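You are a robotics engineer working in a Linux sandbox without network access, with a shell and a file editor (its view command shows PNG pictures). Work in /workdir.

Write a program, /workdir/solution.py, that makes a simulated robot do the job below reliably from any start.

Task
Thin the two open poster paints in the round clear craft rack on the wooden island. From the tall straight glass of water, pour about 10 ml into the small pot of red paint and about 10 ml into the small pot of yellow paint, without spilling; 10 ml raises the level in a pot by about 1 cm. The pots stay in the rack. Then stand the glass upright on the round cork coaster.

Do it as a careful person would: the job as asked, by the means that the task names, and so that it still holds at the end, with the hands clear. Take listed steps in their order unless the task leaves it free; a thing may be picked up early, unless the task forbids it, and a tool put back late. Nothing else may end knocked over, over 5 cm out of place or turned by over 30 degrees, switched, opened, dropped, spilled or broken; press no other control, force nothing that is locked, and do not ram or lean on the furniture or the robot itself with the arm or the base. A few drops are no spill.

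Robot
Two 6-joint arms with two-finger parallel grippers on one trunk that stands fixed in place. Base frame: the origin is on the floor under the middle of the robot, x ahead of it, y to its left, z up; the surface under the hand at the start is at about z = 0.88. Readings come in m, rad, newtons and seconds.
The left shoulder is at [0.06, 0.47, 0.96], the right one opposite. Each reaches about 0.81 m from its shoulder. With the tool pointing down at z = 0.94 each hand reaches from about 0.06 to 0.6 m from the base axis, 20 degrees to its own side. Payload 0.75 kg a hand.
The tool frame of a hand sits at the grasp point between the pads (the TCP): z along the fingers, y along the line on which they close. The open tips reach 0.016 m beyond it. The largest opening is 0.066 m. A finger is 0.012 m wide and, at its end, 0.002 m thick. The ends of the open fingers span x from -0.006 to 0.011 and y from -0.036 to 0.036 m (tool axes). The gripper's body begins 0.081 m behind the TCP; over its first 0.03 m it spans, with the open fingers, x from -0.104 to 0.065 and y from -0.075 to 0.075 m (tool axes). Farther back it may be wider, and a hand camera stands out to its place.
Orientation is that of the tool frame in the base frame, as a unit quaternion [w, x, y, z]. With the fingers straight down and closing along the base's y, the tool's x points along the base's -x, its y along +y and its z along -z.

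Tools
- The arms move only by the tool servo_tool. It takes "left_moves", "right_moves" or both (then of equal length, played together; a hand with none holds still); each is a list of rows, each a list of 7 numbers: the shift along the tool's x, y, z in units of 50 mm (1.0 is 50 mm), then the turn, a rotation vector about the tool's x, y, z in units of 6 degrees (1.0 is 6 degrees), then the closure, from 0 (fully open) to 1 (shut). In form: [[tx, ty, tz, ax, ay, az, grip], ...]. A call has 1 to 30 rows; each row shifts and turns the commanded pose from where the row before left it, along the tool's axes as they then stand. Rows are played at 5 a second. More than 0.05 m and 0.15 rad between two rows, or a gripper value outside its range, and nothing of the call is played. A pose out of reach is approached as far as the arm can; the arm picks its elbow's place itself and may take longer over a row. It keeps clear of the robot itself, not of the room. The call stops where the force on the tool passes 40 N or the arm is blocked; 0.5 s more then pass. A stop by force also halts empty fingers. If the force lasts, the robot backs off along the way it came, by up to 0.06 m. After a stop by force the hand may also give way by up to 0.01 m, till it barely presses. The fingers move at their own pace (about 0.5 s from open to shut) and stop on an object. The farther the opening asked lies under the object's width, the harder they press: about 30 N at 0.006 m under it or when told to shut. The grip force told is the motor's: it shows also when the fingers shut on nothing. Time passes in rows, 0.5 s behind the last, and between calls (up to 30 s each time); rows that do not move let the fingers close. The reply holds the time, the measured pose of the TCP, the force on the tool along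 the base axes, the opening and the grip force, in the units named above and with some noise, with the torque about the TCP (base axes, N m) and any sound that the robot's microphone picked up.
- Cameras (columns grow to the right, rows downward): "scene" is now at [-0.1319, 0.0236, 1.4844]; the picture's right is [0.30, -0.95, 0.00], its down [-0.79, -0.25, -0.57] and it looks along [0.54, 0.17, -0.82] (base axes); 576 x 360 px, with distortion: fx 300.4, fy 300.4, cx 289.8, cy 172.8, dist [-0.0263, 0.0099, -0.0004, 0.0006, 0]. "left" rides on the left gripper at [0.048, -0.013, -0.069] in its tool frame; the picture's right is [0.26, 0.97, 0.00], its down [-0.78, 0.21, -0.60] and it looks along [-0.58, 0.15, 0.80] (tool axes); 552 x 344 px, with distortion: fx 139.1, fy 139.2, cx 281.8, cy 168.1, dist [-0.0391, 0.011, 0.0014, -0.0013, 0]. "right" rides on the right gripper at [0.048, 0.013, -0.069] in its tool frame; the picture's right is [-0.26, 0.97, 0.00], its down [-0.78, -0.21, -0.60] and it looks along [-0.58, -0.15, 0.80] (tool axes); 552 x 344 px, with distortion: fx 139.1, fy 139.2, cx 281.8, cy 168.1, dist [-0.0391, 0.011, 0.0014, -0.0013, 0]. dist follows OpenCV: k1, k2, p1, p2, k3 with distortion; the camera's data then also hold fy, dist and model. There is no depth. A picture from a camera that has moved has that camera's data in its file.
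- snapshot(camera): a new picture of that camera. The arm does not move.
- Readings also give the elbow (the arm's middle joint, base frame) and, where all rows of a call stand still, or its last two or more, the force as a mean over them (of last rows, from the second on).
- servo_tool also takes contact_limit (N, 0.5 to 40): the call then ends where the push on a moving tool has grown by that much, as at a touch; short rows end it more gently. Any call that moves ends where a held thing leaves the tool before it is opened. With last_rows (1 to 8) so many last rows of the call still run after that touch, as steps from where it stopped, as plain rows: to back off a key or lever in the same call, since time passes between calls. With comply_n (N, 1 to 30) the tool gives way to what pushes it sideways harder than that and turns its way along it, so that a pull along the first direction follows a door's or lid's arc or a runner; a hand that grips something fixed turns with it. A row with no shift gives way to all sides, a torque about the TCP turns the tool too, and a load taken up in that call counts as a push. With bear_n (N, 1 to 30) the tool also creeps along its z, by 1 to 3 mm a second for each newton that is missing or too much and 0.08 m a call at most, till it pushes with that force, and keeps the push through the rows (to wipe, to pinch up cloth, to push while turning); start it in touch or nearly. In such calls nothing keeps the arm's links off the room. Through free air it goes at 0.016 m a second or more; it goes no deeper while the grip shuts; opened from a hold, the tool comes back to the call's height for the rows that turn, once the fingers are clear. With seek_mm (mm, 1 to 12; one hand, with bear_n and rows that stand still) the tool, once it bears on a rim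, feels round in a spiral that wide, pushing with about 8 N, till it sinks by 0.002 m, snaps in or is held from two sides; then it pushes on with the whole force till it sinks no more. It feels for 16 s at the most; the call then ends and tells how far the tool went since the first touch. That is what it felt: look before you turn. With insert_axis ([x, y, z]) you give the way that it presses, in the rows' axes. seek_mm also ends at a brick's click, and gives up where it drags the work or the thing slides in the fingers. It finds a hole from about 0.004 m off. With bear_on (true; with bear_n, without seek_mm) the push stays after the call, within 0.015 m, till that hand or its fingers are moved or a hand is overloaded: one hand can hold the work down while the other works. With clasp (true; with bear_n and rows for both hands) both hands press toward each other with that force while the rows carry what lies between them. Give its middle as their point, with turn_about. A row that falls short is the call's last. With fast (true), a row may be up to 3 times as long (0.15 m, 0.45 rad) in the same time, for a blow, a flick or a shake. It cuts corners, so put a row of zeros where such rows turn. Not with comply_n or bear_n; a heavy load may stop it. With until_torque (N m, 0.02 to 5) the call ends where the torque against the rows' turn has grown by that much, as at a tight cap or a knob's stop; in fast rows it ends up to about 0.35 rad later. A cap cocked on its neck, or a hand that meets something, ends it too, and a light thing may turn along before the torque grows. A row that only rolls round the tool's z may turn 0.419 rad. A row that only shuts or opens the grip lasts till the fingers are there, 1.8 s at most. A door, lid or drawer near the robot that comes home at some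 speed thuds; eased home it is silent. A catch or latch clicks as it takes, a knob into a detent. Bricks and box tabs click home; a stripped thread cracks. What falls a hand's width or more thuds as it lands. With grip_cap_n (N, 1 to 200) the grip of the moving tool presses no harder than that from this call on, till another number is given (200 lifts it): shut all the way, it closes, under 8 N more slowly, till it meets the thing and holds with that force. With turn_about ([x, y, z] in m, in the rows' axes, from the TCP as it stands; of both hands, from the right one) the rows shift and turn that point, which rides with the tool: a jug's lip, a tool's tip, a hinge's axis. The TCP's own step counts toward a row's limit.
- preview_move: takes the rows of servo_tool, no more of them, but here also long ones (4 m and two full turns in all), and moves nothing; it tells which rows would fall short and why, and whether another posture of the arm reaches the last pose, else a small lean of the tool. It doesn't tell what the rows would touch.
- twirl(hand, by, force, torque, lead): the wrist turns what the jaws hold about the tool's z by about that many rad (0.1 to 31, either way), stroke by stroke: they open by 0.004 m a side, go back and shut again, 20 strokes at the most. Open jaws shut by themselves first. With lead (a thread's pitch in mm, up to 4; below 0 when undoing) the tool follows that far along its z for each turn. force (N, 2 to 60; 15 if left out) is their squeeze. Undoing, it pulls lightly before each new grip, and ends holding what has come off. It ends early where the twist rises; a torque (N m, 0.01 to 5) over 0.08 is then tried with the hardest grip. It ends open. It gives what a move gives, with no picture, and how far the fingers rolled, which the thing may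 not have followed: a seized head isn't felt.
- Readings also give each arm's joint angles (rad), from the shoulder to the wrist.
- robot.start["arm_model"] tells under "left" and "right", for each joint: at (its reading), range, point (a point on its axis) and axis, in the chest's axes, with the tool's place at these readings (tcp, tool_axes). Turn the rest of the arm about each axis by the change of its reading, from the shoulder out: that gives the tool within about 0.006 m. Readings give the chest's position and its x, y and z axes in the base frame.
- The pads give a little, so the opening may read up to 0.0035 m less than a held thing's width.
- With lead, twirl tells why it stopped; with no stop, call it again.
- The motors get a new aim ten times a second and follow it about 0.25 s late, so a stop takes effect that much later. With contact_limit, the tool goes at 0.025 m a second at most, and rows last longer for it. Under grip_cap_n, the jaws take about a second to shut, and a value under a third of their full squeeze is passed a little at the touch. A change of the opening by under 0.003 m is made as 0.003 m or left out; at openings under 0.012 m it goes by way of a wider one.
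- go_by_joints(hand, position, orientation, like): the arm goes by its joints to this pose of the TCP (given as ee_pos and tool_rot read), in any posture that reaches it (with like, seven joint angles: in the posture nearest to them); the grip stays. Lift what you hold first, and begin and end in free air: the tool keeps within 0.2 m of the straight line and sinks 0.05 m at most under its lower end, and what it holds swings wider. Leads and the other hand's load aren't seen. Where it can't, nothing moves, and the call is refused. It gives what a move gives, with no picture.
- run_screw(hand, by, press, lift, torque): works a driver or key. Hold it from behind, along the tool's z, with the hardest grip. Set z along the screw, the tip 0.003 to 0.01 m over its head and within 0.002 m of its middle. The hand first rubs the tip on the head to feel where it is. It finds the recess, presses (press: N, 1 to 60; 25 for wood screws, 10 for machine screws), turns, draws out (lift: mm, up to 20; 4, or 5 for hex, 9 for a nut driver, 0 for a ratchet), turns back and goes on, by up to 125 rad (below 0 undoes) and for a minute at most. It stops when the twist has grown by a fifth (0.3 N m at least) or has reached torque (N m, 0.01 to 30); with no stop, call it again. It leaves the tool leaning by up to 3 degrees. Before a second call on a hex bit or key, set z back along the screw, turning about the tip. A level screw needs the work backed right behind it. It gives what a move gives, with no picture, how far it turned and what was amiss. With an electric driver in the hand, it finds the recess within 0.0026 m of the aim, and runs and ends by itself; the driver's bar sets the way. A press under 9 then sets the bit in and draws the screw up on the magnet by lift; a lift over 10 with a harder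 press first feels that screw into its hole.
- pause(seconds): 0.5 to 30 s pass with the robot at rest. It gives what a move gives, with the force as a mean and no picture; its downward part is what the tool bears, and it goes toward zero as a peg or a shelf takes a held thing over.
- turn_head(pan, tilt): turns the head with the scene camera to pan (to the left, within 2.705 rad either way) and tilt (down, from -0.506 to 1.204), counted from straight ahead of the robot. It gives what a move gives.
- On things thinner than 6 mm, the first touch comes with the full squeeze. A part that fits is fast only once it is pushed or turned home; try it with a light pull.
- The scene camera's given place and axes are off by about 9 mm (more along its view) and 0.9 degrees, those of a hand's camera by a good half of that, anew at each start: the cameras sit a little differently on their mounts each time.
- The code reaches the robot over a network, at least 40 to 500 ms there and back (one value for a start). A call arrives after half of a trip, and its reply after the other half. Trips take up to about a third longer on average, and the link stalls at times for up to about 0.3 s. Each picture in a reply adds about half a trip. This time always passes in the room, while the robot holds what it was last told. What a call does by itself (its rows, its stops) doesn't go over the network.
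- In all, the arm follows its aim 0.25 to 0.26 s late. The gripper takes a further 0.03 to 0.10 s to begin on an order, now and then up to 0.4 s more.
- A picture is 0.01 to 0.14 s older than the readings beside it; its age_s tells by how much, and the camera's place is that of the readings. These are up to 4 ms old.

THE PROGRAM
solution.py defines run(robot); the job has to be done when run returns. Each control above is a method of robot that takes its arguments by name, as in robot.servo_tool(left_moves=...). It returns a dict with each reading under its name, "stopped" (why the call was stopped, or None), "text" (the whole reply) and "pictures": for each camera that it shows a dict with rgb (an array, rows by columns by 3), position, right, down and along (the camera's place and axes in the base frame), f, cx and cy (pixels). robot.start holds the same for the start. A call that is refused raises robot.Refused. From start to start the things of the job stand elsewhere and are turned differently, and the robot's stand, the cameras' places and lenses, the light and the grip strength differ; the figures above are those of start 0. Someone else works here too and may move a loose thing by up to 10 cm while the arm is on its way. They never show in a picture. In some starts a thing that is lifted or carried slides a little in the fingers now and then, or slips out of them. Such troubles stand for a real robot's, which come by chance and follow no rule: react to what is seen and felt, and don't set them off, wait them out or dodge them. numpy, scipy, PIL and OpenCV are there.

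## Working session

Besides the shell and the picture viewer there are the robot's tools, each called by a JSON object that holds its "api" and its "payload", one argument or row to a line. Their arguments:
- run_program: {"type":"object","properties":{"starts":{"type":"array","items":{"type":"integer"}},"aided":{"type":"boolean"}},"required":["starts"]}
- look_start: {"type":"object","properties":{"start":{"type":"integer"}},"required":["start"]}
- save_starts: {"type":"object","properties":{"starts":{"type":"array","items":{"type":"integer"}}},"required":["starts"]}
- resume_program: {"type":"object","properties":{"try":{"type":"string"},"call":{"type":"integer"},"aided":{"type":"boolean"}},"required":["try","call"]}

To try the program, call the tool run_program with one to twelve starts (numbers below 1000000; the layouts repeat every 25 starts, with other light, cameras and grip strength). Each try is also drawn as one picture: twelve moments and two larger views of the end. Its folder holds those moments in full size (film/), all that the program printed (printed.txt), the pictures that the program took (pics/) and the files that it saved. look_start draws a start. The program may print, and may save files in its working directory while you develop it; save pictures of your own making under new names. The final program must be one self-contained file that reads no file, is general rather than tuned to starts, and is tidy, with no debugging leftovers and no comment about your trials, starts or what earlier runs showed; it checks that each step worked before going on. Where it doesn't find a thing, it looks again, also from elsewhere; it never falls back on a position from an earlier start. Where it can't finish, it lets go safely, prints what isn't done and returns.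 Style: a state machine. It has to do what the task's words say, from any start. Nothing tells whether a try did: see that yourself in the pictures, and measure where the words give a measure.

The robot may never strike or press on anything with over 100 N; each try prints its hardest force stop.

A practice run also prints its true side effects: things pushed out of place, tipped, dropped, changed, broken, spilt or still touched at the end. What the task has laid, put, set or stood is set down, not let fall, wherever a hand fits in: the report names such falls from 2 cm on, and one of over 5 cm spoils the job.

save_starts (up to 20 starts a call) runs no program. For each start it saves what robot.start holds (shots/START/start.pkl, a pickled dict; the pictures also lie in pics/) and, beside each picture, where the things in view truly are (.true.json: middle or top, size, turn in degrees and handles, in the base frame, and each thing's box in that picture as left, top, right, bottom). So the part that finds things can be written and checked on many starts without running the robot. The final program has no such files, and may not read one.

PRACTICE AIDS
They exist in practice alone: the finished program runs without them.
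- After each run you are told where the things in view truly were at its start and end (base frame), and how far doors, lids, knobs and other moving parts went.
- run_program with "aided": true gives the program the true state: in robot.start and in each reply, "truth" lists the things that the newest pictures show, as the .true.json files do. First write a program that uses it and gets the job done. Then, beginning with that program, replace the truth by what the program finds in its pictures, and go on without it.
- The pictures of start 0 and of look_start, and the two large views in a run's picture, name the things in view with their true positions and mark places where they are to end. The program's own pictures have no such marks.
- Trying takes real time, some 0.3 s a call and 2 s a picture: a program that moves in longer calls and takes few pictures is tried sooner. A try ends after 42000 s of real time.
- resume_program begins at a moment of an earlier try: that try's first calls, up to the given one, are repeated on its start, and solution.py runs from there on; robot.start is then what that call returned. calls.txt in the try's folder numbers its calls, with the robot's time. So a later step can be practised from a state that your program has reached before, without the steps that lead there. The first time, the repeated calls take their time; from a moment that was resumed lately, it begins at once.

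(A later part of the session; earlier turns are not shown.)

```bash
cd /workdir/dev; cat src/32_close.py; cat tv.py; cat dump.py; cat pe.py; cat mkexp.py; ls -d /workdir/*/ ; ls /workdir/tries | tail -30
```

```text
# ---------------------------------------------------------------- measuring with a hand's camera

def camera_place(hand):
    """About where a hand's camera sits in the tool's frame."""
    return np.array([0.048, 0.013 * SIDE[hand], -0.069])


def finger_edges():
    """Points on those edges of the open fingers that the camera sees, and their tangents, in the tool's frame."""
    root, tip, tip_top, tip_out, back = np.array([[-22.65, 38.8, -45], [-0.95, 33, 16.75], [8.65, 33, 16.75],
                                                  [8.65, 35.85, 16.75], [16.3, 50.75, -20]]) * 1e-3
    points, tangents = [], []
    for side in (1, -1):
        for a, b, shares in ((root, tip, np.linspace(0, 0.96, 24)), (tip, tip_top, np.linspace(0.3, 0.7, 6)),
                             (tip_out, back, np.linspace(0.1, 1, 12))):
            points.append((a + shares[:, None] * (b - a)) * [1, side, 1])
            tangents.append(np.tile(side * unit(b - a) * [1, side, 1], (len(shares), 1)))
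    return np.vstack(points), np.vstack(tangents)


def fit_mount(view):
    """Corrects a view that is given in the tool's frame until the open fingers lie where the picture shows them."""
    bright = smooth(view.rgb.max(2), 0.7)
    light = np.log(bright + 20)
    points, tangents = finger_edges()
    shifts = grid(*[np.arange(-0.0144, 0.0145, 0.0012)] * 3)
    uv, n = view.normals(points[::2] - shifts[:, None], tangents[::2])
    contrast = np.clip(sample(light, uv + 2.5 * n) - sample(light, uv - 2.5 * n), -0.6, 0.6).mean(1)
    error = np.r_[shifts[contrast.argmax()] * 1e3, 0, 0, 0]

    def corrected(e):
        return view.moved(e[:3] * 1e-3, e[3:] * 1e-2)

    for width in (5, 3, 2):
        uv, n = corrected(error).normals(points, tangents)
        seen, strength = edges_along(bright, uv, n, width)
        error = least_squares(lambda e: np.r_[((corrected(e).project(points) - seen) * n).sum(1) * (strength > 12) / 0.3,
                                              e[:3] / 5, e[3:] / 0.6], error, loss="soft_l1").x
    return corrected(error)


def finger_mask(view):
    """The pixels that the fingers cover, for a view given in the tool's frame."""
    mask = np.zeros(view.rgb.shape[:2], np.uint8)
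    outline = np.array([[-40, 43, -60], [-23, 35, -45], [-1, 29.5, 17], [9, 29.5, 17], [10, 36, 17], [26, 58, -45]])
    for side in (1, -1):
        uv = view.project(outline * [1e-3, side * 1e-3, 1e-3])
        corners = [[side * 2000, uv[-1, 1]], [side * 2000, 2000], [uv[0, 0], 2000]]
        cv2.fillPoly(mask, [np.vstack([uv, corners]).astype(np.int32)], 1)
    return mask.astype(np.float32)


def edges_along(image, uv, normals, width, either_way=False):
    """Where the picture rises (or changes) most steeply along each normal, within a width in pixels, and by how much."""
    offsets = np.linspace(-width, width, 21)
    places, step = uv[:, None] + offsets[:, None] * normals[:, None], 0.75 * normals[:, None]
    rise = sample(image, places + step) - sample(image, places - step)
    offset, strength = peaks(np.abs(rise) if either_way else rise, offsets)
    return uv + offset[:, None] * normals, strength


class Edges:
    """Which way the edges and lines of a picture run, whether they are light or dark."""

    def __init__(self, view):
        gy, gx = np.gradient(np.log(smooth(view.rgb, 0.7) + 25), axis=(0, 1))
        energy = (gx * gx + gy * gy).mean(2) + 0.025 ** 2
        self.view, self.blurred = view, {}
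        self.field = np.dstack([(gx * gx - gy * gy).mean(2) / energy, (2 * gx * gy).mean(2) / energy])

    def agreement(self, points, tangents, blur):
        """From -1 to 1: how well the picture's edges run along curves, at each of their points."""
        if blur not in self.blurred:
            self.blurred[blur] = smooth(self.field, blur)
        uv, n = self.view.normals(points, tangents)
        a, b = np.moveaxis(sample(self.blurred[blur], uv), -1, 0)
        return a * (n[..., 0] ** 2 - n[..., 1] ** 2) + 2 * b * n[..., 0] * n[..., 1]


def glass_outline(eye, rims, axes, count):
    """Points and tangents of glasses seen from `eye`: 2 * count on the rim, then count on the sides."""
    rims, axes = rims[:, None], axes[:, None]
    towards = across(eye - rims, axes)
    e1, e2 = unit(towards), np.cross(axes, unit(towards))
    t = np.linspace(0, 2 * np.pi, 2 * count, endpoint=False)[:, None]
    rim, along = rims + RIM_RADIUS * (np.cos(t) * e1 + np.sin(t) * e2), np.cos(t) * e2 - np.sin(t) * e1
    rim += 0.0008 * np.tile([1, -1], count)[:, None] * unit(np.cross(along, rim - eye))
    graze = np.minimum(RIM_RADIUS / norm(towards), 0.99)[..., None]
    outward = graze * e1 + np.repeat([1, -1], count // 2)[:, None] * np.sqrt(1 - graze ** 2) * e2
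    sides = rims + RIM_RADIUS * outward - np.tile(0.008 + 0.125 * np.linspace(0, 1, count // 2) ** 1.5, 2)[:, None] * axes
    return np.concatenate([rim, sides], 1), np.concatenate([along, np.broadcast_to(axes, sides.shape)], 1)


def fit_glass(view, pose, reach, steps, spread, water_share):
    """The middle of the glass's rim, its axis, and how well the picture agrees with that outline.

    `pose` turns rows of numbers into rims and axes. The numbers are searched within `reach`
    in `steps` and then refined; `spread` tells how far from zero each is expected to lie.
    In an upright glass the water's surface, at whatever level fits best, counts with `water_share`.
    """
    edges, rng = Edges(view), np.random.default_rng(0)

    def agreement(rims, axes, blur, count):
        """A rim seen edge-on is a mere line, and to a camera that looks into the glass its sides do not show."""
        points, tangents = glass_outline(view.place, rims, axes, count)
        agree, sight = edges.agreement(points, tangents, blur), view.place - rims
        rim = agree[:, :2 * count].mean(1) * np.clip((unit(sight) * axes).sum(1) / 0.14, 0, 1)
        share = 0.35 * np.clip(2 * norm(across(sight, axes)) / GLASS_RADIUS - 2.2, 0, 1)
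        scores = (1 - water_share) * ((1 - share) * rim + share * agree[:, 2 * count:].mean(1))
        if water_share:
            likely, on_rim = np.argsort(-scores)[:400, None], np.arange(0, 2 * count, 2)
            surface = rims[likely] + (points[likely, on_rim] - rims[likely]) * WATER_RADIUS / RIM_RADIUS
            levels = [edges.agreement(surface - depth * axes[likely], tangents[likely, on_rim], blur).mean(1)
                      for depth in np.arange(*WATER_UNDER_RIM, 0.003 * blur)]
            scores[likely[:, 0]] += water_share * np.max(levels, 0)
        return scores

    def best(trials, blur, count, keep):
        parts = np.array_split(trials, len(trials) // 3000 + 1)
        scores = np.concatenate([agreement(*pose(part), blur, count) for part in parts])
        return trials[np.argsort(0.01 * ((trials / spread) ** 2).sum(1) - scores)[:keep]]

    trials = best(grid(*[np.arange(-(r // s), r // s + 1) * s for r, s in zip(reach, steps)]), 2.5, 14, 40)
    for k, (blur, keep) in enumerate(((2.0, 30), (1.5, 20), (1.2, 15), (1.2, 10), (1.2, 10), (1.2, 10))):
        trials = np.repeat(trials, 400 // len(trials), 0)
        trials = best(trials + 0.5 * 0.7 ** k * np.array(steps) * rng.normal(size=trials.shape), blur, 32, keep)
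    rims, axes = pose(np.median(trials, 0)[None])
    return rims[0], axes[0], agreement(rims, axes, 1.2, 32)[0]


def fit_standing_glass(view, rim, axis, reach, lean=6.5 * DEG):
    ahead = unit(across(rim - view.place, UP))
    frame, step = np.array([ahead, np.cross(UP, ahead), UP]), 0.025 * norm(rim - view.place)
    within = (reach, reach, min(reach, 0.02), lean, lean)
    return fit_glass(view, lambda x: (rim + x[:, :3] @ frame, unit(axis + x[:, 3:] @ frame[:2])),
                     within, (1.6 * step, step, step, 3 * DEG, 3 * DEG), within, water_share=0.25)


def fit_held_glass(view, rim, axis, share=1.0):
    """For a view in the tool's frame. Between the pads the glass can slide two ways and swing about their line."""
    def pose(x):
        axes = unit(about(1, x[:, 2]) @ axis + np.outer(x[:, 3], [0, 1, 0]))
        shifts = np.column_stack([np.zeros(len(x)), x[:, 4], x[:, 1]])
        return across(rim, axis) + (rim @ axis + x[:, :1]) * axes + shifts, axes

    return fit_glass(view, pose, share * np.array([0.024, 0.012, 48 * DEG, 0, 0]), (0.0015, 0.002, 2 * DEG, 1.5 * DEG, 0.001),
                     (0.015, 0.005, 30 * DEG, 2 * DEG, 0.0015), water_share=0.0)


def glass_mask(view, rim, axis):
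    """The pixels that a glass covers."""
    ends = np.vstack([circle(rim - depth * axis, axis, GLASS_RADIUS + 0.001, 24)[0] for depth in (0, GLASS_HEIGHT)])
    mask = np.zeros(view.rgb.shape[:2], np.uint8)
    cv2.fillConvexPoly(mask, cv2.convexHull(np.round(view.project(ends)).astype(np.int32)), 1)
    return mask.astype(np.float32)


def find_coaster_below(view, centre, reach):
    """The middle of the coaster from close by, and a score.

    It is found by the cork's speckles, which stand out against the wood's streaks, and then placed by its edge.
    """
    colours = np.log(smooth(view.rgb, 0.6) + 20)
    gy, gx = np.gradient(smooth(np.log(view.rgb.sum(2) + 40.0), 0.6))
    xx, xy, yy = (smooth(product, 1.4) for product in (gx * gx, gx * gy, gy * gy))
    speckle = 0.5 * np.log(np.maximum(xx + yy - np.hypot(xx - yy, 2 * xy), 1e-8))
    brown = (np.abs(paleness(view, centre) - 0.3) < 0.55).astype(np.float32)
    edges, (edge, tangents) = Edges(view), circle(np.zeros(3), UP, COASTER_RADIUS, 36)
    arcs = ring(COASTER_RADIUS, 96).reshape(16, 6, 3)

    def corkness(spots):
        middle, inner, on, outer = (spots[:, None] + share * edge for share in (0.65, 0.88, 1.0, 1.2))
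        step = np.minimum(view.read(speckle, middle), view.read(speckle, inner)) - view.read(speckle, outer)
        fits = view.read(brown, inner) * (np.tanh(step / 0.7) + 0.5 * edges.agreement(on, tangents, 1.2))
        seen = view.shows(inner) & view.shows(outer)
        return (fits * seen).sum(1) / (seen.sum(1) + 12)

    def contrast(spots):
        inner, outer = (view.read(colours, spots[:, None, None] + share * arcs).mean(2) for share in (0.968, 1.032))
        return np.tanh(norm(inner - outer) / 0.25).sum(1)

    spot, score = best_spot(corkness, centre, reach, 0.005)
    arcs = arcs[(view.shows(spot + 0.84 * arcs) & view.shows(spot + 1.16 * arcs)).all(1)]
    return (best_spot(contrast, spot, 0.018, 0.002)[0] if len(arcs) > 2 else spot), score


def table_margin(view, spot):
    """How far the table's wood reaches from a spot towards the robot, up to 0.08."""
    backs = np.arange(0, 0.081, 0.004)
    points = spot + grid(-backs, np.linspace(-0.1, 0.1, 41), [0.0]).reshape(len(backs), -1, 3)
    seen = view.shows(points)
    wood = (view.read(paleness(view, spot), points) < 0.55) & seen
    return backs[(wood.sum(1) + 1 < 0.25 * seen.sum(1)) | (backs == backs[-1])][0]


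def pot_outline(eye, mouth, axis):
    """A pot as seen from `eye`: 46 points on its outline, 26 on the far and 10 on the near edge of its mouth, tangents, weights."""
    height = (eye - mouth) @ axis
    towards = across(eye - mouth, axis)
    distance = norm(towards)

    def radial(angles):
        return np.outer(np.cos(angles), towards / distance) + np.outer(np.sin(angles), np.cross(axis, towards) / distance)

    angles = np.linspace(0.9, 2 * np.pi - 0.9, 36)
    bulge, slope = POT_RADIUS - POT_NECK, np.full(len(angles), 0.5)
    for _ in range(6):
        radius, drop = POT_NECK + bulge * np.cos(slope), POT_SHOULDER * (1 - np.sin(slope))
        slope = np.arctan2(POT_SHOULDER * np.maximum(radius - distance * np.cos(angles), 0), bulge * (height + drop))
    shoulder_points = radius[:, None] * radial(angles) - np.outer(drop, axis)
    shoulder_normals = unit(POT_SHOULDER * np.cos(slope)[:, None] * radial(angles) + np.outer(bulge * np.sin(slope), axis))
    sides = radial(np.repeat([1, -1], 5) * np.arccos(min(POT_RADIUS / distance, 1)))
    side_points = POT_RADIUS * sides - np.outer(np.tile(np.linspace(POT_SHOULDER, 0.03, 5), 2), axis)
    edge = radial(np.linspace(1.0, 2 * np.pi + 1.0, 36, endpoint=False))
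    points = mouth + np.vstack([shoulder_points, side_points, POT_MOUTH * edge])
    tangents = np.vstack([np.cross(np.vstack([shoulder_normals, sides]), points[:46] - eye), np.cross(edge, axis)])
    return points, unit(tangents), np.r_[slope > 0.02, np.ones(46)]


def fit_pot(view, colour, mouth, up, reach=0.0):
    """Middle of a pot's mouth, the pot's axis, and about the share of its outline in view that was found."""
    paint = smooth(paintness(view.rgb, colour), 0.6)
    light = np.log(smooth(view.rgb[..., 0], 0.6) + 15)
    outer, far, near = slice(0, 46), slice(46, 72), slice(72, None)

    def outline(middle, axis):
        points, tangents, weight = pot_outline(view.place, middle, axis)
        uv, n = view.normals(points, tangents)
        return points, uv, n * np.sign(((uv - view.project(middle)) * n).sum(1, keepdims=True)), weight

    expected = mouth
    for half in (reach, reach / 3, reach / 9) if reach else ():
        points, uv, n, weight = outline(mouth, up)
        shifts = grid(*[np.linspace(-half, half, 15)] * 2, np.linspace(-1, 1, 11) * min(half, 0.014))
        step = n * max(2.0, 30 * half / norm(mouth - view.place))
        uv = view.project(points + shifts[:, None])
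        fits = np.hstack([sample(paint, uv[:, outer] - step[outer]) - sample(paint, uv[:, outer] + step[outer]),
                          np.tanh((sample(light, uv[:, far] + unit(n[far])) - sample(light, uv[:, far] - step[far])) / 0.4)])
        fits = np.where(view.shows(points + shifts[:, None])[:, :far.stop], fits, 0.3) @ weight[:far.stop] / far.stop
        mouth = mouth + shifts[(fits - 0.04 * (norm(mouth + shifts - expected) / reach) ** 2).argmax()]

    def pose(x):
        return mouth + x[:3] * 1e-3, unit(up + np.r_[x[3:] * 1e-2, 0])

    def misses(x):
        return ((view.project(pot_outline(view.place, *pose(x))[0]) - seen) * n).sum(1)

    x = np.zeros(5)
    for width in (4, 2.5, 2):
        points, uv, n, weight = outline(*pose(x))
        seen, strength = edges_along(light, uv, n, width)
        seen[outer], strength[outer] = edges_along(-paint, uv[outer], n[outer], width)
        seen[near], strength[near] = edges_along(3 * light, uv[near], n[near], width + 1, either_way=True)
        weight = weight * (strength > 0.11) * view.shows(points, width)
        x = least_squares(lambda x: np.r_[misses(x) * weight / 0.4, x[2] / 6, x[3:] / 3], x, loss="soft_l1").x
    return (*pose(x), (weight @ (np.abs(misses(x)) < 1)) / (view.shows(points).sum() + 12))


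Level = namedtuple("Level", "depth shade")
Level.__doc__ = "How far under a pot's mouth the dark band of its far wall ends, if it does, and how light that band is."


def read_wall(view, mouth, up):
    """The level in a pot, or None if its far wall is hidden. The band ends at the liquid and pales as the pot fills."""
    sight = mouth - view.place
    ahead, angles = unit(across(sight, up)), np.linspace(-0.5, 0.5, 21)[:, None]
    under_neck = (POT_BORE - POT_MOUTH) * -(sight @ up) / (sight @ ahead + POT_MOUTH)
    depths = np.arange(under_neck - 0.0005, 0.0175, 0.0001)
    wall = mouth + POT_BORE * (np.cos(angles) * ahead + np.sin(angles) * np.cross(up, ahead))
    wall = wall[:, None] - depths[:, None] * up
    wall = wall[view.shows(wall[:, len(depths) // 3])]
    if len(wall) < 7:
        return None
    light = np.percentile(view.read(smooth(np.log(view.rgb.sum(2) + 40.0), 0.4), wall), 30, axis=0)
    shade = np.minimum.accumulate(light)
    ends = np.flatnonzero(light - shade > 0.12)
    return Level(depths[ends[0]], shade[ends[0]]) if len(ends) else Level(None, shade[-1])


__name__="lib"; exec(open("/workdir/dev/gtest.py").read()); exec(open('truthml.py').read())
ims=[]; n=int(sys.argv[2]); k=int(sys.argv[3])
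for run in sorted([r for r in TRUE if r.startswith(tuple(sys.argv[1].split(',')))],key=TRUE.get):
    G=[f for f in wet(run) if f['kind']=='gauge' and f['cy']]
    for f in G[-k:]:
        im=topview(f['v'],f['m'],f['ax'],n,0.028)[0]; t='%s T%d d%.1f s%.2f g%.1f'%(run[9:],TRUE[run],f['cy'][3],f['cy'][5],f['cy'][6])
        cv2.putText(im,t,(2,14),0,.5,(255,255,255),3); cv2.putText(im,t,(2,14),0,.5,(0,0,0),1); ims.append(im)
tile(ims,6)


# ---- practice experiment: dose the pots in _POTS, then tip the rest out so that the spill report measures it
_init = Job.__init__
def _init2(self, robot):
    _init(self, robot); self.to_thin = list(_POTS)
Job.__init__ = _init2
_choose = Job.choose
def _choose2(self):
    state = _choose(self)
    return self.dump if self.hold is not None and not self.to_thin else state
Job.choose = _choose2
def _dump(self):
    arm = self.arm
    self.hold_aside()
    way = roll_for(self.hold, arm.aimed_axes(), 135 * DEG)
    if abs(arm.aim[5] + SIDE[arm.hand] * way) > 2.95:
        way = way - np.sign(way) * 270 * DEG
    arm.roll(np.linspace(0, way, 31)[1:] * 0.5)
    arm.roll(np.linspace(0, way, 31)[1:] * 0.5)
    self.robot.pause(seconds=4)
    print("tilt", round(tilt_of(self.hold, arm.axes) / DEG))
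Job.dump = _dump
_CFG = {143: ([-0.1092, -0.0054, 1.515, 2.4459999999999997], 'red', True, 0.0), 144: ([-0.1114, -0.0231, 1.5162, 2.946], 'red', True, 0.0), 145: ([-0.1122, -0.0003, 1.5081, 2.727], 'red', True, 0.0), 141: ([-0.123, -0.0313, 1.4989, 2.373], 'yellow', True, 0.0), 142: ([-0.1236, 0.0033, 1.49, 2.344], 'yellow', True, 0.0), 146: ([-0.1155, -0.004, 1.5021, 2.392], 'yellow', True, 0.0), 147: ([-0.1387, 0.0113, 1.4751, 2.35], 'yellow', False, 0.0), 149: ([-0.1158, 0.0162, 1.5038, 3.1430000000000002], 'yellow', False, 0.0), 152: ([-0.1181, -0.0071, 1.4981, 2.605], 'yellow', False, 0.0), 155: ([-0.1136, -0.0146, 1.5075, 2.8689999999999998], 'yellow', False, 0.0), 156: ([-0.1219, 0.0003, 1.4921, 2.314], 'yellow', False, 0.0), 181: ([-0.1226, -0.0013, 1.4913, 2.596], 'yellow', False, 0.0)}

def _init3(self, robot):
    global DOSE
    _init(self, robot); p = robot.start["pictures"]["scene"]; key = np.r_[p["position"], p["f"] / 100]
    s = min(_CFG, key=lambda s: norm(key - _CFG[s][0])); _, colour, self._over, dose = _CFG[s]
    self.to_thin = [colour]; DOSE = dose or DOSE; print("experiment", s, colour, self._over, DOSE)
Job.__init__ = _init3
_rise = Job.rise
def _rise2(self):
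    dose = self.to_thin and self.doses.get(self.to_thin[0])
    if self._over and dose and dose.over():
        self._over = False
        for more in (0.6, 1.0, 1.4):
            peak = dose.peak + more * DEG
            tilts = np.r_[np.arange(peak, REST_TILT, -2.1 * DEG)[::-1], np.arange(peak, REST_TILT, -6 * DEG), REST_TILT]
            self.arm.roll(roll_for(self.hold, self.arm.aimed_axes(), tilts, self.pot_up))
            self.arm.look(); note("extra", more)
    _rise(self)
Job.rise = _rise2
_aside = Job.hold_aside
def _dump2(self):
    def aside():
        _aside(self)
        if self.arm.hand == "left":
            self.arm.travel([np.r_[-1.65, self.arm.q[1:]]], 0.7)
    self.hold_aside = aside
    _dump(self)
Job.dump = _dump2
# mkexp.py "141:y!,143:r8.5,..." : per-start experiment settings, keyed by the start's first readings
import sys,pickle,glob
cfg={}
for item in sys.argv[1].split(','):
    s,c=item.split(':'); f=sorted(glob.glob('/workdir/runs/*_start%s/log.pkl'%s))[-1]
    st=pickle.load(open(f,'rb'))[0][1]; key=list(st['pictures']['scene']['position'])+[st['pictures']['scene']['f']/100]
    cfg[int(s)]=([float(k) for k in key],{'r':'red','y':'yellow'}[c[0]],c.endswith('!'),float(c[1:].strip('!') or 0))
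open('pe.py','w').write('_CFG = %r\n'%cfg+'''
def _init3(self, robot):
    global DOSE
    _init(self, robot); p = robot.start["pictures"]["scene"]; key = np.r_[p["position"], p["f"] / 100]
    s = min(_CFG, key=lambda s: norm(key - _CFG[s][0])); _, colour, self._over, dose = _CFG[s]
    self.to_thin = [colour]; DOSE = dose or DOSE; print("experiment", s, colour, self._over, DOSE)
Job.__init__ = _init3
_rise = Job.rise
def _rise2(self):
    dose = self.to_thin and self.doses.get(self.to_thin[0])
    if self._over and dose and dose.over():
        self._over = False
        for more in (0.6, 1.0, 1.4):
            peak = dose.peak + more * DEG
            tilts = np.r_[np.arange(peak, REST_TILT, -2.1 * DEG)[::-1], np.arange(peak, REST_TILT, -6 * DEG), REST_TILT]
            self.arm.roll(roll_for(self.hold, self.arm.aimed_axes(), tilts, self.pot_up))
            self.arm.look(); note("extra", more)
    _rise(self)
Job.rise = _rise2
_aside = Job.hold_aside
def _dump2(self):
    def aside():
        _aside(self)
        if self.arm.hand == "left":
            self.arm.travel([np.r_[-1.65, self.arm.q[1:]]], 0.7)
    self.hold_aside = aside
    _dump(self)
Job.dump = _dump2
''')
/workdir/dev/
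/workdir/pics/
/workdir/runs/
/workdir/shots/
/workdir/start0/ls: cannot access '/workdir/tries': No such file or directory
```

```bash
cd /workdir/dev; cat src/60_job.py
```

```text
# ---------------------------------------------------------------- the job

HEAD_POSES = ((-0.05, 0.85), (-0.4, 0.75), (0.3, 0.9), (-0.15, 0.6), (-0.2, 1.1))

# Least scores for a thing to count as seen, and as kept in sight where it is known to be.
GLASS_SEEN, GLASS_KEPT, OUTLINE_SEEN, OUTLINE_KEPT = 0.62, 0.42, 0.42, 0.3
COASTER_SEEN, CORK_CLEAR, CORK_SEEN, CORK_KEPT = 0.62, 0.52, 0.38, 0.28
POT_SEEN, POT_KEPT = 0.33, 0.2

MOST_AIMS, MOST_TROUBLES, MOST_STEPS = 3, 18, 200


class Job:
    """The state machine. Each state is a method that returns the next state, or None at the end.

    survey -> choose -> take -> choose -> aim -> read_level <-> pour, the same for the
    second pot, then choose -> set_on_coaster -> finish

    Where one arm does not reach both the glass and the next place, or the glass has slid in the
    fingers, stand_aside or put_back sets it on the table to be taken anew. Trouble in a state leads to recover.
    """

    def __init__(self, robot):
        self.robot = robot
        self.arms = {hand: Arm(robot, hand) for hand in SIDE}
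        self.mishaps = (Trouble, robot.Refused, ValueError, IndexError)
        self.world = self.bare = self.home = self.stance = self.table_offset = None
        self.arm, self.hold, self.up = None, None, UP
        self.to_thin, self.pourers, self.doses = ["red", "yellow"], {}, {}
        self.way, self.mouth, self.pot_up = None, None, UP
        self.tried, self.setbacks = [], Counter()
        self.stale = self.doubtful = self.on_coaster = False
        self.troubles, self.relayed = 0, False

    def run(self):
        state, steps = self.survey, 0
        while state is not None:
            steps += 1
            if (steps > MOST_STEPS or self.troubles > MOST_TROUBLES) and state != self.finish:
                state = self.give_up
            note("STATE", state.__name__)
            try:
                state = state()
            except self.mishaps as trouble:
                print(f"{state.__name__}: {trouble}")
                note("TROUBLE", str(trouble), "" if isinstance(trouble, Trouble) else __import__("traceback").format_exc())
                self.troubles += 1
                state = self.recover

    # ------------------------------------------------------------ states

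    def survey(self):
        """With the arms out of the way, finds the rack, the glass and the coaster with the head's camera."""
        for arm in self.arms.values():
            if self.hold is not None and arm is self.arm:
                self.hold_aside()
            else:
                self.park(arm)
        world, former = None, self.world
        for pan, tilt in HEAD_POSES:
            self.robot.turn_head(pan=pan, tilt=tilt)
            view = View(self.robot.snapshot(camera="scene")["pictures"]["scene"])
            rack = None if world else find_rack(view)
            if rack:
                world, self.bare = World(*rack), bare_spots(view)
            if world and world.glass is None and self.hold is None:
                foot, score = find_glass(view, world.pivot)
                note("glass", foot, score)
                known = former and former.glass is not None and norm(foot + former.offset - former.glass) < 0.06
                world.glass = foot if score > (GLASS_KEPT if known else GLASS_SEEN) else None
            if world and world.coaster is None:
                spot, score = find_coaster(view, world.pivot)
                note("coaster from head", spot, score)
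                world.coaster = spot if score > COASTER_SEEN else None
            found = world and (world.glass is not None or self.hold is not None)
            if found and world.coaster is not None:
                break
        if not found:
            self.troubles += 4
            raise Trouble("the rack or the standing glass was not found")
        if former:
            world.shift(former.offset)
            world.coaster = former.coaster if world.coaster is None else world.coaster
        self.world, self.stale = world, False
        return self.choose

    def choose(self):
        """Decides which arm does what next."""
        dose = self.doses.get(self.to_thin[0]) if self.to_thin else None
        if dose and dose.over():
            print(f"The {self.to_thin.pop(0)} paint has got about {dose.given():.1f} ml.")
            self.tried = []
        hand = self.pourer(self.to_thin[0]) if self.to_thin else "right"
        if self.hold is None:
            self.arm = self.arms[hand]
            if self.stance_score(hand, self.world.glass) < (0.0 if self.relayed else 0.014):
                self.arm = max(self.arms.values(), key=lambda arm: self.stance_score(arm.hand, self.world.glass))
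                self.setbacks[hand] += self.relayed
            return self.take
        if self.arm.hand != hand or not self.hold_serves():
            return self.stand_aside
        return self.aim if self.to_thin else self.set_on_coaster

    def take(self):
        """Takes the glass under its rim and lifts it."""
        arm, world = self.arm, self.world
        if arm.grip:
            arm.set_grip(0.0)
        rim, axis = self.sight_glass(self.taking_stance())
        stance = self.taking_stance()
        self.go(arm, stance.before)
        rim, axis = self.standing_glass(arm.look(), rim, axis, 0.04)
        for distance, looks in ((0.045, 1), (0.03, 4), (0.018, 1), (0.0, 1)):
            for _ in range(looks):
                axes = turn_onto(UP, axis) @ standing_pose(USUAL_HOLD, world.glass, stance.azimuth)[1]
                place = stand_off(rim - axes @ USUAL_HOLD.rim, stance.azimuth, distance)
                arm.settle(place, axes, tries=1 if distance else 2, pace=0.2)
                rim, axis = self.standing_glass(arm.look(), rim, axis, 0.025 if distance > 0.04 else 0.018)
                note("aside", (rim - GRIP_UNDER_RIM * axis - arm.place) @ arm.axes * 1e3)
                if abs((rim - GRIP_UNDER_RIM * axis - arm.place) @ arm.axes[:, 1]) < 0.0013:
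                    break
        if norm(rim - arm.place - arm.axes @ USUAL_HOLD.rim) > 0.01:
            raise Trouble("the glass is not between the fingers")
        world.shift((rim - GLASS_HEIGHT * UP - world.glass) * UP)
        self.home, self.table_offset, world.glass = world.glass - world.offset, world.offset, None
        self.hold, self.up = Hold((rim - arm.place) @ arm.axes, axis @ arm.axes), axis
        self.on_coaster, self.stance, self.tried = False, stance, []
        arm.set_grip(1.0)
        self.check_hold()
        self.up = arm.axes @ self.hold.axis
        for rise in (0.025, LIFT - 0.025):
            arm.glide(arm.place + rise * UP, arm.axes)
            self.check_hold()
            if not self.hold_serves():
                return self.put_back
        self.relayed = False
        return self.choose

    def put_back(self):
        """Lowers a glass that has slid in the fingers as it was lifted straight back to where it stood."""
        print("The glass slid in the fingers and is put back.")
        self.troubles += 1
        self.lower(self.home + self.world.offset, self.stance)
        self.let_go(self.stance)
        return self.choose

    def aim(self):
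        """Brings the glass, tilted short of pouring, to the pot, correcting by the pot's picture on the way down."""
        arm, colour = self.arm, self.to_thin[0]
        way = self.pouring_way(colour)
        if way is None or len(self.tried) >= MOST_AIMS:
            print(f"aim: the {arm.hand} hand's grip does not serve for the {colour} pot")
            self.troubles += 2
            self.setbacks[arm.hand, colour] += 1
            del self.pourers[colour]
            return self.stand_aside
        self.tried.append(way)
        self.go(arm, way.hover)
        mouth, up = self.sight_pot(colour), UP
        if not fit_to_pour(self.hold):
            return self.choose
        self.world.shift(mouth - self.world.pots[colour])
        way = self.pouring_way(colour, near=way)
        for above in (0.06, 0.025, 0.008, 0.0, 0.0, 0.0, 0.0):
            hold = self.hold
            place, axes = pouring_pose(hold, mouth, way.azimuth, way.spin, way.height, up)
            arm.settle(raised(arm.hand, hold, place, axes, above), tilted(hold, axes, READY_TILT, up), 1 if above else 2)
            view = self.check_hold()
            if slid(hold, self.hold):
                raise Trouble("the glass slid in the fingers")
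            if arm.borne:
                note("borne", way.height)
                way = way._replace(height=way.height + 0.008)
            mouth, axis, seen = fit_pot(self.past_glass(view), colour, mouth, up, 0.015 if above > 0.05 else 0.008)
            note("pot", colour, mouth * 1e3, axis[:2] / DEG, seen)
            if seen < (POT_KEPT if colour in self.doses else POT_SEEN):
                raise Trouble(f"the {colour} pot was lost from sight")
            up = unit(up + 0.4 * (axis - up))
            self.way, self.mouth, self.pot_up = way, mouth, up
            miss = self.lip_miss(mouth)
            note("miss", miss * 1e3)
            if above == 0 and norm(miss[:2]) < 0.002 and -0.002 < miss[2] < 0.004 and not arm.borne:
                break
        if norm(miss[:2]) > 0.004 or not -0.003 < miss[2] < 0.007 or arm.borne:
            raise Trouble(f"the lip could not be brought over the {colour} pot")
        if colour in self.doses:
            self.doses[colour].unsettle(1.5 * DEG)
        arm.relax()
        arm.roll(np.array([0.4, 0.8, 1.0]) * roll_for(self.hold, arm.aimed_axes(), REST_TILT, up))
        return self.read_level

POUR_STATE

    def stand_aside(self):
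        """Stands the glass on the table, for the arm that is needed next to take it."""
        taker = self.pourer(self.to_thin[0]) if self.to_thin else "right"
        self.set_on_table(taker)
        self.relayed = True
        return self.choose if taker == self.arm.hand else self.survey

    def set_on_coaster(self):
        """Stands the glass on the middle of the coaster."""
        arm, world = self.arm, self.world
        if world.coaster is None:
            self.stale = True
            raise Trouble("the coaster was not found")
        former = self.back_to_table()
        stance = self.setting_stance(world.coaster)
        self.go(arm, stance.above, former)
        expected, world.coaster = world.coaster, self.sight_coaster()
        if norm(world.coaster - expected) > 0.04:
            return self.set_on_coaster
        arm.settle(*self.upright_pose(world.coaster + 0.05 * UP, stance.azimuth), tries=1)
        self.follow_coaster(0.03)
        for last in (False, False, True):
            foot = self.lower(world.coaster, stance)
            world.coaster = at_height(world.coaster, foot[2])
            self.follow_coaster(0.025)
            note("touch", (world.coaster - foot) * 1e3)
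            if last or norm(world.coaster - foot) < 0.008:
                break
            arm.glide(arm.place + 0.03 * UP, arm.axes)
        spot, score = find_coaster_below(self.let_go(stance), world.glass, 0.06)
        note("placed", (spot - world.glass) * 1e3, score)
        if score < CORK_SEEN or norm(spot - world.glass) > 0.016:
            raise Trouble("the glass does not stand on the coaster's middle")
        self.on_coaster = True
        return self.finish

    def recover(self):
        """Backs away from whatever went wrong and starts again from a fresh look."""
        self.back_away()
        if self.hold is None:
            return self.survey
        self.check_hold()
        return self.survey if self.stale else self.choose

    def give_up(self):
        """Stands the glass on the table, if it is still held."""
        for _ in range(3):
            try:
                self.back_away()
                if self.hold is not None:
                    self.set_on_table(self.arm.hand)
                break
            except self.mishaps as trouble:
                print(f"give_up: {trouble}")
        return self.finish

    def finish(self):
        """Takes the hands away and tells what is not done."""
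        for arm in self.arms.values():
            try:
                if self.hold is None or arm is not self.arm:
                    self.park(arm)
            except self.mishaps as trouble:
                print(f"finish: {trouble}")
        undone = [f"the {colour} paint has not got its 10 ml" for colour in ("red", "yellow")
                  if colour not in self.doses or not self.doses[colour].enough()]
        undone += [] if self.on_coaster else ["the glass is not on the coaster"]
        print("Not done: " + "; ".join(undone) if undone else "Both paints are thinned and the glass is on the coaster.")

    # ------------------------------------------------------------ choices

    def hold_serves(self):
        return (fit_to_pour if self.to_thin else fit_to_carry)(self.hold)

    def pourer(self, colour):
        """The hand that pours into a pot: the right one, which also reaches the coaster, unless the left does far better."""
        if colour not in self.pourers:
            scores = {hand: max((way.score for way in plan_pours(self.world, hand, USUAL_HOLD, colour)), default=-1)
                      for hand in SIDE}
            note("pourer", colour, scores)
            if max(scores.values()) == -1:
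                self.stale = True
                raise Trouble(f"neither arm reaches the {colour} pot")
            left_holds = self.hold is not None and self.arm.hand == "left"
            scores["right"] += 0.003 if left_holds else 0.004
            self.pourers[colour] = max(SIDE, key=lambda hand: scores[hand] - 0.003 * self.setbacks[hand, colour])
        return self.pourers[colour]

    def stance_score(self, hand, foot, hold=USUAL_HOLD):
        return max((way.score for way in plan_stances(self.world, hand, hold, foot)), default=-1)

    def taking_stance(self):
        """The stance for taking the glass that leaves the wrist wound the right way for the pours to come."""
        arm = self.arm
        pours = [plan_pours(self.world, arm.hand, USUAL_HOLD, colour) for colour in self.to_thin
                 if self.pourer(colour) == arm.hand]

        def worth(stance):
            total = stance.score - 0.001 * effort(arm.q, stance.before)
            for ways in pours:
                total += max((way.score - 0.002 * effort(stance.above, way.hover) for way in ways[:40]
                              if same_winding(stance.above, way.hover)), default=-0.03)
            return total

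        stances = plan_stances(self.world, arm.hand, USUAL_HOLD, self.world.glass)
        if not stances:
            raise Trouble("the glass cannot be reached")
        note("stance", max(stances, key=worth))
        return max(stances, key=worth)

    def bare_place(self, taker):
        """A place on the table where the glass can be set down and then be taken by the hand `taker`.

        It lies near where the glass stood, well in from the table's edge and, since each arm has
        errors of its own, well within the other arm's reach: the more so if that arm has missed it before.
        """
        arm, world = self.arm, self.world
        home, spots = self.home + world.offset, self.bare + world.offset
        inland = spots[:, 0].min(initial=home[0] + 0.03) + 0.035
        clear = (spots[:, 0] < world.pivot[0] + 0.03) & (spots[:, 1] < world.pivot[1])
        clear &= (norm((spots - world.pivot)[:, :2]) > RACK_RADIUS + 0.065) & (norm(spots - shoulder(taker)) < 0.71)
        if world.coaster is not None:
            clear &= norm((spots - world.coaster)[:, :2]) > COASTER_RADIUS + 0.06

        def worth(spot):
            outward = unit(across(spot - shoulder(taker), UP)) * (1 + self.setbacks[taker])
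            short = sum(self.stance_score(taker, spot + more * outward) < 0.01 for more in (0.012, 0.024, 0.036))
            return (min(self.stance_score(arm.hand, spot, self.hold), self.stance_score(taker, spot))
                    - 0.005 * short * (taker != arm.hand) - 0.2 * max(inland - spot[0], 0) - 0.01 * norm(spot - home))

        spot = max([home, *spots[clear][::clear.sum() // 70 + 1]], key=worth)
        note("relay", spot, worth(spot), clear.sum())
        if worth(spot) < -0.025:
            self.stale = True
            raise Trouble("no bare place on the table can be reached")
        return spot

    def setting_stance(self, foot):
        arm = self.arm
        stances = [way for way in plan_stances(self.world, arm.hand, self.hold, foot) if same_winding(arm.q, way.above)]
        if not stances:
            raise Trouble("the place for the glass cannot be reached")
        return max(stances, key=lambda way: way.score - 0.002 * effort(arm.q, way.above))

    def pouring_way(self, colour, near=None):
        """The best way to pour with the present grip, or None. It shuns the ways that have failed, or stays near a given one."""
        arm = self.arm
        ways = [way for way in plan_pours(self.world, arm.hand, self.hold, colour) if same_winding(arm.q, way.hover)
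                and (near is None or way.flip == near.flip and np.abs(way.hover - near.hover).max() < 0.5)]

        def worth(way):
            failures = sum(abs(way.azimuth - old.azimuth) < 10 * DEG and way.spin == old.spin
                           for old in self.tried if old is not near)
            return way.score - 0.001 * effort(arm.q, way.hover) - 0.002 * failures

        note("way", *([(w.azimuth / DEG, w.spin / DEG, w.height, w.flip, w.score * 1e3) for w in [max(ways, key=worth, default=near)] if w] or [(0, 0, 0)])[0])
        return max(ways, key=worth, default=near)

    # ------------------------------------------------------------ looking

    def sight_glass(self, stance):
        """Finds the glass anew from above with the hand's camera, and returns its rim and axis."""
        arm, world = self.arm, self.world
        looks = [inverse(arm.hand, world.glass + 0.26 * UP - back * heading(stance.azimuth),
                         side_grip_axes(stance.azimuth, pitch * DEG), stance.flip)
                 for back, pitch in ((0.13, 40), (0.11, 30), (0.09, 20), (0.07, 12))]
        looks = [q for q, spare in looks if spare > SPARE_REACH and same_winding(q, stance.before) and q[2] < 2.6
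                 and ((q > JOINT_LOW + 0.1) & (q < JOINT_HIGH - 0.1)).all() and world.clearance(arm.hand, q) > 0.035]
        for look in looks[:2] or [stance.above]:
            self.go(arm, look)
            view = arm.look()
            rim, axis, score = fit_standing_glass(view, world.glass + GLASS_HEIGHT * UP, UP, 0.06)
            note("sight", (rim - GLASS_HEIGHT * UP - world.glass) * 1e3, axis[:2] / DEG, score, water_shows(view, rim, axis))
            if score > OUTLINE_SEEN and water_shows(view, rim, axis):
                off = (rim - world.glass) * [1, 1, 0]
                self.doubtful = norm(off) > 0.028 and not self.doubtful
                if self.doubtful:
                    raise Trouble("the glass may have been moved")
                world.shift(off)
                return rim, axis
        raise Trouble("the hand's camera does not show the glass")

    def standing_glass(self, view, rim, axis, reach):
        """Rim and axis of the standing glass, measured anew."""
        rim, new_axis, score = fit_standing_glass(view, rim, axis, reach)
        note("rim", rim * 1e3, new_axis[:2] / DEG, score, water_shows(view, rim, new_axis))
        if (score < (OUTLINE_KEPT if water_shows(view, rim, new_axis) else OUTLINE_SEEN)
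                or angle_between(new_axis, UP) > 14 * DEG):
            raise Trouble("the glass does not stand where it was seen")
        self.world.glass = at_height(rim, self.world.glass[2])
        return rim, unit(axis + new_axis)

    def check_hold(self):
        """Makes sure that the glass is in the fingers and measures how it sits there. Returns the picture."""
        arm = self.arm
        for sunk in (0.0, 0.03, 0.0):
            if not 0.05 < arm.gap < 0.064:
                self.hold, self.world.glass = None, at_height(arm.place, TABLE + self.world.offset[2])
                raise Trouble("the glass is not in the fingers")
            view = arm.look()
            rim, axis, score = fit_held_glass(arm.in_tool(view), self.hold.rim - sunk * self.hold.axis, self.hold.axis)
            note("hold", rim * 1e3, axis / DEG, score)
            seen, known = Hold(rim, axis), self.hold
            if score > (OUTLINE_SEEN if slid(known, seen) else OUTLINE_KEPT):
                self.hold = seen if slid(known, seen) else Hold((rim + known.rim) / 2, unit(axis + known.axis))
                return view
        raise Trouble("the held glass was not made out")

    def past_glass(self, view):
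        arm = self.arm
        return view.behind(glass_mask(view, arm.place + arm.axes @ self.hold.rim, arm.axes @ self.hold.axis))

    def look_round(self, *shifts):
        """Pictures past the held glass: from here, then from where the hand has room, so far ahead, to the left and up."""
        arm = self.arm
        start, axes, ahead = arm.place, arm.axes, unit(across(arm.axes[:, 2], UP))
        yield self.past_glass(self.check_hold())
        for shift in np.array(shifts) @ [ahead, np.cross(UP, ahead), UP]:
            place = drawn_in(arm.hand, start + shift, axes)
            if self.world.clearance(arm.hand, arm.solve(place, axes), self.hold) > 0.01:
                arm.settle(place, axes, tries=1)
                yield self.past_glass(self.check_hold())

    def sight_pot(self, colour):
        """The pot's mouth as the hand's camera finds it from high above."""
        expected = self.world.pots[colour]
        for view in self.look_round((-0.035, 0, 0.02), (0, 0.03, 0.01), (0, -0.03, 0.01)):
            for guess in (expected, at_height(find_pot(view, colour, expected, 0.08)[0], expected[2])):
                mouth, _, seen = fit_pot(view, colour, guess, UP, 0.045)
                note("sight pot", (mouth - expected) * 1e3, seen)
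                if seen > (POT_KEPT if colour in self.doses else POT_SEEN) and norm(mouth - expected) < 0.07:
                    return mouth
        self.stale = True
        raise Trouble(f"the hand's camera does not show the {colour} pot")

    def sight_coaster(self):
        """The coaster's middle as the hand's camera finds it from above, where the glass may hide most of it."""
        sights = []
        for view in self.look_round((0.045, 0, 0), (0.02, -0.04, 0), (0.02, 0.04, 0)):
            sights.append(find_coaster_below(view, self.world.coaster, 0.13))
            note("coaster", sights[-1][0] * 1e3, sights[-1][1])
            if sights[-1][1] > CORK_CLEAR:
                break
        spot, score = max(sights, key=lambda sight: sight[1])
        if score < CORK_SEEN:
            self.stale = True
            raise Trouble("the hand's camera does not show the coaster")
        return spot

    def follow_coaster(self, reach):
        """Makes sure that the coaster is still under the glass, and corrects its place if it shows clearly."""
        spot, score = find_coaster_below(self.past_glass(self.check_hold()), self.world.coaster, reach)
        note("coaster", spot * 1e3, score)
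        if score < CORK_KEPT:
            self.stale = True
            raise Trouble("the coaster is not under the glass")
        if score > CORK_CLEAR:
            self.world.coaster = spot

    def lip_miss(self, mouth):
        """How far the lip would be from its planned place if the glass were now rolled to the tilt for pouring."""
        up = self.pot_up
        axes = tilted(self.hold, self.arm.axes, POUR_TILT, up)
        axis = axes @ self.hold.axis
        lip = self.arm.place + axes @ self.hold.rim - GLASS_RADIUS * unit(across(up, axis))
        return lip - (mouth + self.way.height * up - LIP_BACK * unit(across(axis, up)))

    # ------------------------------------------------------------ moving

    def go(self, arm, goal, *other_worlds):
        hold = self.hold if arm is self.arm else None
        route = plan_route((self.world, *other_worlds), arm.hand, hold, arm.q, goal)
        note("route", arm.hand, arm.q, route)
        if route is None:
            raise Trouble(f"the {arm.hand} arm has no clear way")
        arm.travel(route, 1.0 if hold is None else 0.7)

    def park(self, arm):
        if arm.place[2] < TABLE + 0.24:
            arm.glide(drawn_in(arm.hand, at_height(arm.place, TABLE + 0.25), arm.axes), arm.axes, 0.7)
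        if np.abs(arm.q - PARKED).max() > 0.15:
            if self.world is None:
                arm.travel([PARKED])
            else:
                self.go(arm, PARKED)

    def hold_aside(self):
        """Holds the glass up at the arm's own side, out of the head's view of the table."""
        arm = self.arm
        aside = [inverse(arm.hand, *standing_pose(self.hold, shoulder(arm.hand) + [0.36, 0, 0.1], azimuth), flip)[0]
                 for azimuth, flip in grid((-0.6, 0.6), (1, -1))]
        self.go(arm, min(aside, key=lambda q: effort(arm.q, q) + 10 * (not same_winding(arm.q, q))))

    def back_away(self):
        """Takes the held glass up, or draws the open fingers back from the standing one."""
        arm = self.arm
        if self.hold is not None:
            self.rise()
        elif arm is not None and arm.place[2] < TABLE + 0.19:
            arm.set_grip(0.0)
            arm.glide(arm.place - STAND_OFF * arm.axes[:, 2], arm.axes)

    def rise(self):
        """Rolls the held glass back from a pouring tilt and takes it up, clear of the rack."""
        arm, hold = self.arm, self.hold
        if tilt_of(hold, arm.axes, self.pot_up) > READY_TILT + 2 * DEG:
            arm.roll(np.array([0.3, 0.6, 0.85, 1.0]) * roll_for(hold, arm.axes, READY_TILT, self.pot_up))
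        place, axes = arm.place, arm.axes
        height = TABLE + 0.21 + self.world.offset[2] - place[2]
        if height > 0.03:
            arm.glide(place + 0.03 * UP, axes)
            easier = tilted(hold, axes, HOVER_TILT) if tilt_of(hold, axes) > HOVER_TILT else axes
            arm.glide(raised(arm.hand, hold, place, easier, height), easier, 0.5)

    def back_to_table(self):
        """Shifts the world back to how the arm found it at the glass, since its errors at a pot are others.

        Returns the world as it was, which still holds where the arm now is.
        """
        former = copy(self.world)
        self.world.shift(self.table_offset - self.world.offset)
        return former

    def set_on_table(self, taker):
        """Stands the glass on bare table, well in from its edge."""
        former = self.back_to_table()
        foot = self.bare_place(taker)
        stance = self.setting_stance(foot)
        self.go(self.arm, stance.above, former)
        margin = table_margin(self.past_glass(self.check_hold()), foot)
        note("margin", margin * 1e3)
        if margin < GLASS_RADIUS + 0.007:
            self.table_offset = self.table_offset + [GLASS_RADIUS + 0.014 - margin, 0, 0]
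            raise Trouble("the place for the glass is too near the table's edge")
        self.lower(foot, stance)
        self.let_go(stance)

    def upright_pose(self, foot, azimuth):
        """Tool pose for the glass upright on a spot, by the vertical that was measured when it was taken."""
        axes = turn_onto(UP, self.up) @ standing_pose(self.hold, foot, azimuth)[1]
        return foot + GLASS_HEIGHT * self.up - axes @ self.hold.rim, axes

    def lower(self, foot, stance):
        """Lowers the glass on to a spot until it is borne, and returns where its foot then is."""
        arm = self.arm
        self.check_hold()
        place, axes = self.upright_pose(foot, stance.azimuth)
        over = np.clip(arm.place[2] - place[2], 0, 0.03)
        arm.settle(place + over * UP, axes, tries=2)
        arm.glide(place + 0.6 * over * UP, axes, 0.15)
        stalled, drift = 0, arm.drift
        while stalled < (1 if arm.borne else 3):
            height, (aim_place, aim_axes) = arm.place[2], forward(arm.hand, arm.aim)[:2]
            arm.play(np.array([arm.solve(aim_place - s * UP, aim_axes) for s in (0.002, 0.004, 0.006)]))
            note("lower", (arm.place - place) * 1e3, arm.borne)
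            stalled = stalled + 1 if height - arm.place[2] < 0.002 else 0
            if arm.place[2] < place[2] - 0.04 or aim_place[2] < place[2] - 0.08:
                raise Trouble("the glass did not come to stand")
        arm.drift = drift
        arm.relax()
        return arm.place + arm.axes @ (self.hold.rim - GLASS_HEIGHT * self.hold.axis)

    def let_go(self, stance):
        """Lets go of the standing glass and backs away. Returns a picture of what lies round it.

        A glass that was set down a little aslant leans on one finger, so the hand gives way to it as it leaves.
        """
        arm, hold = self.arm, self.hold
        rim, axis = arm.place + arm.axes @ hold.rim, arm.axes @ hold.axis
        arm.set_grip(0.0)
        self.hold, self.world.glass = None, rim - GLASS_HEIGHT * UP
        for back in (0.0, 0.003, 0.007, 0.01, STAND_OFF - 0.02):
            rim, axis, _ = fit_standing_glass(arm.look(), rim, axis, 0.008, 3.5 * DEG)
            aside = across(rim - arm.place, axis) @ arm.axes[:, 1] - across(hold.rim, hold.axis)[1]
            note("lean", aside * 1e3, (rim - GLASS_HEIGHT * UP - self.world.glass) * 1e3, axis[:2] / DEG, _)
            place = arm.place + 1.5 * np.clip(aside, -0.0025, 0.0025) * arm.axes[:, 1]
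            arm.glide(stand_off(place, stance.azimuth, back), arm.axes, 0.2)
        view = arm.look()
        rim, axis = self.standing_glass(view, rim, axis, 0.015)
        self.world.glass = rim - GLASS_HEIGHT * axis
        return view.behind(glass_mask(view, rim, axis))


def run(robot):
    Job(robot).run()
```

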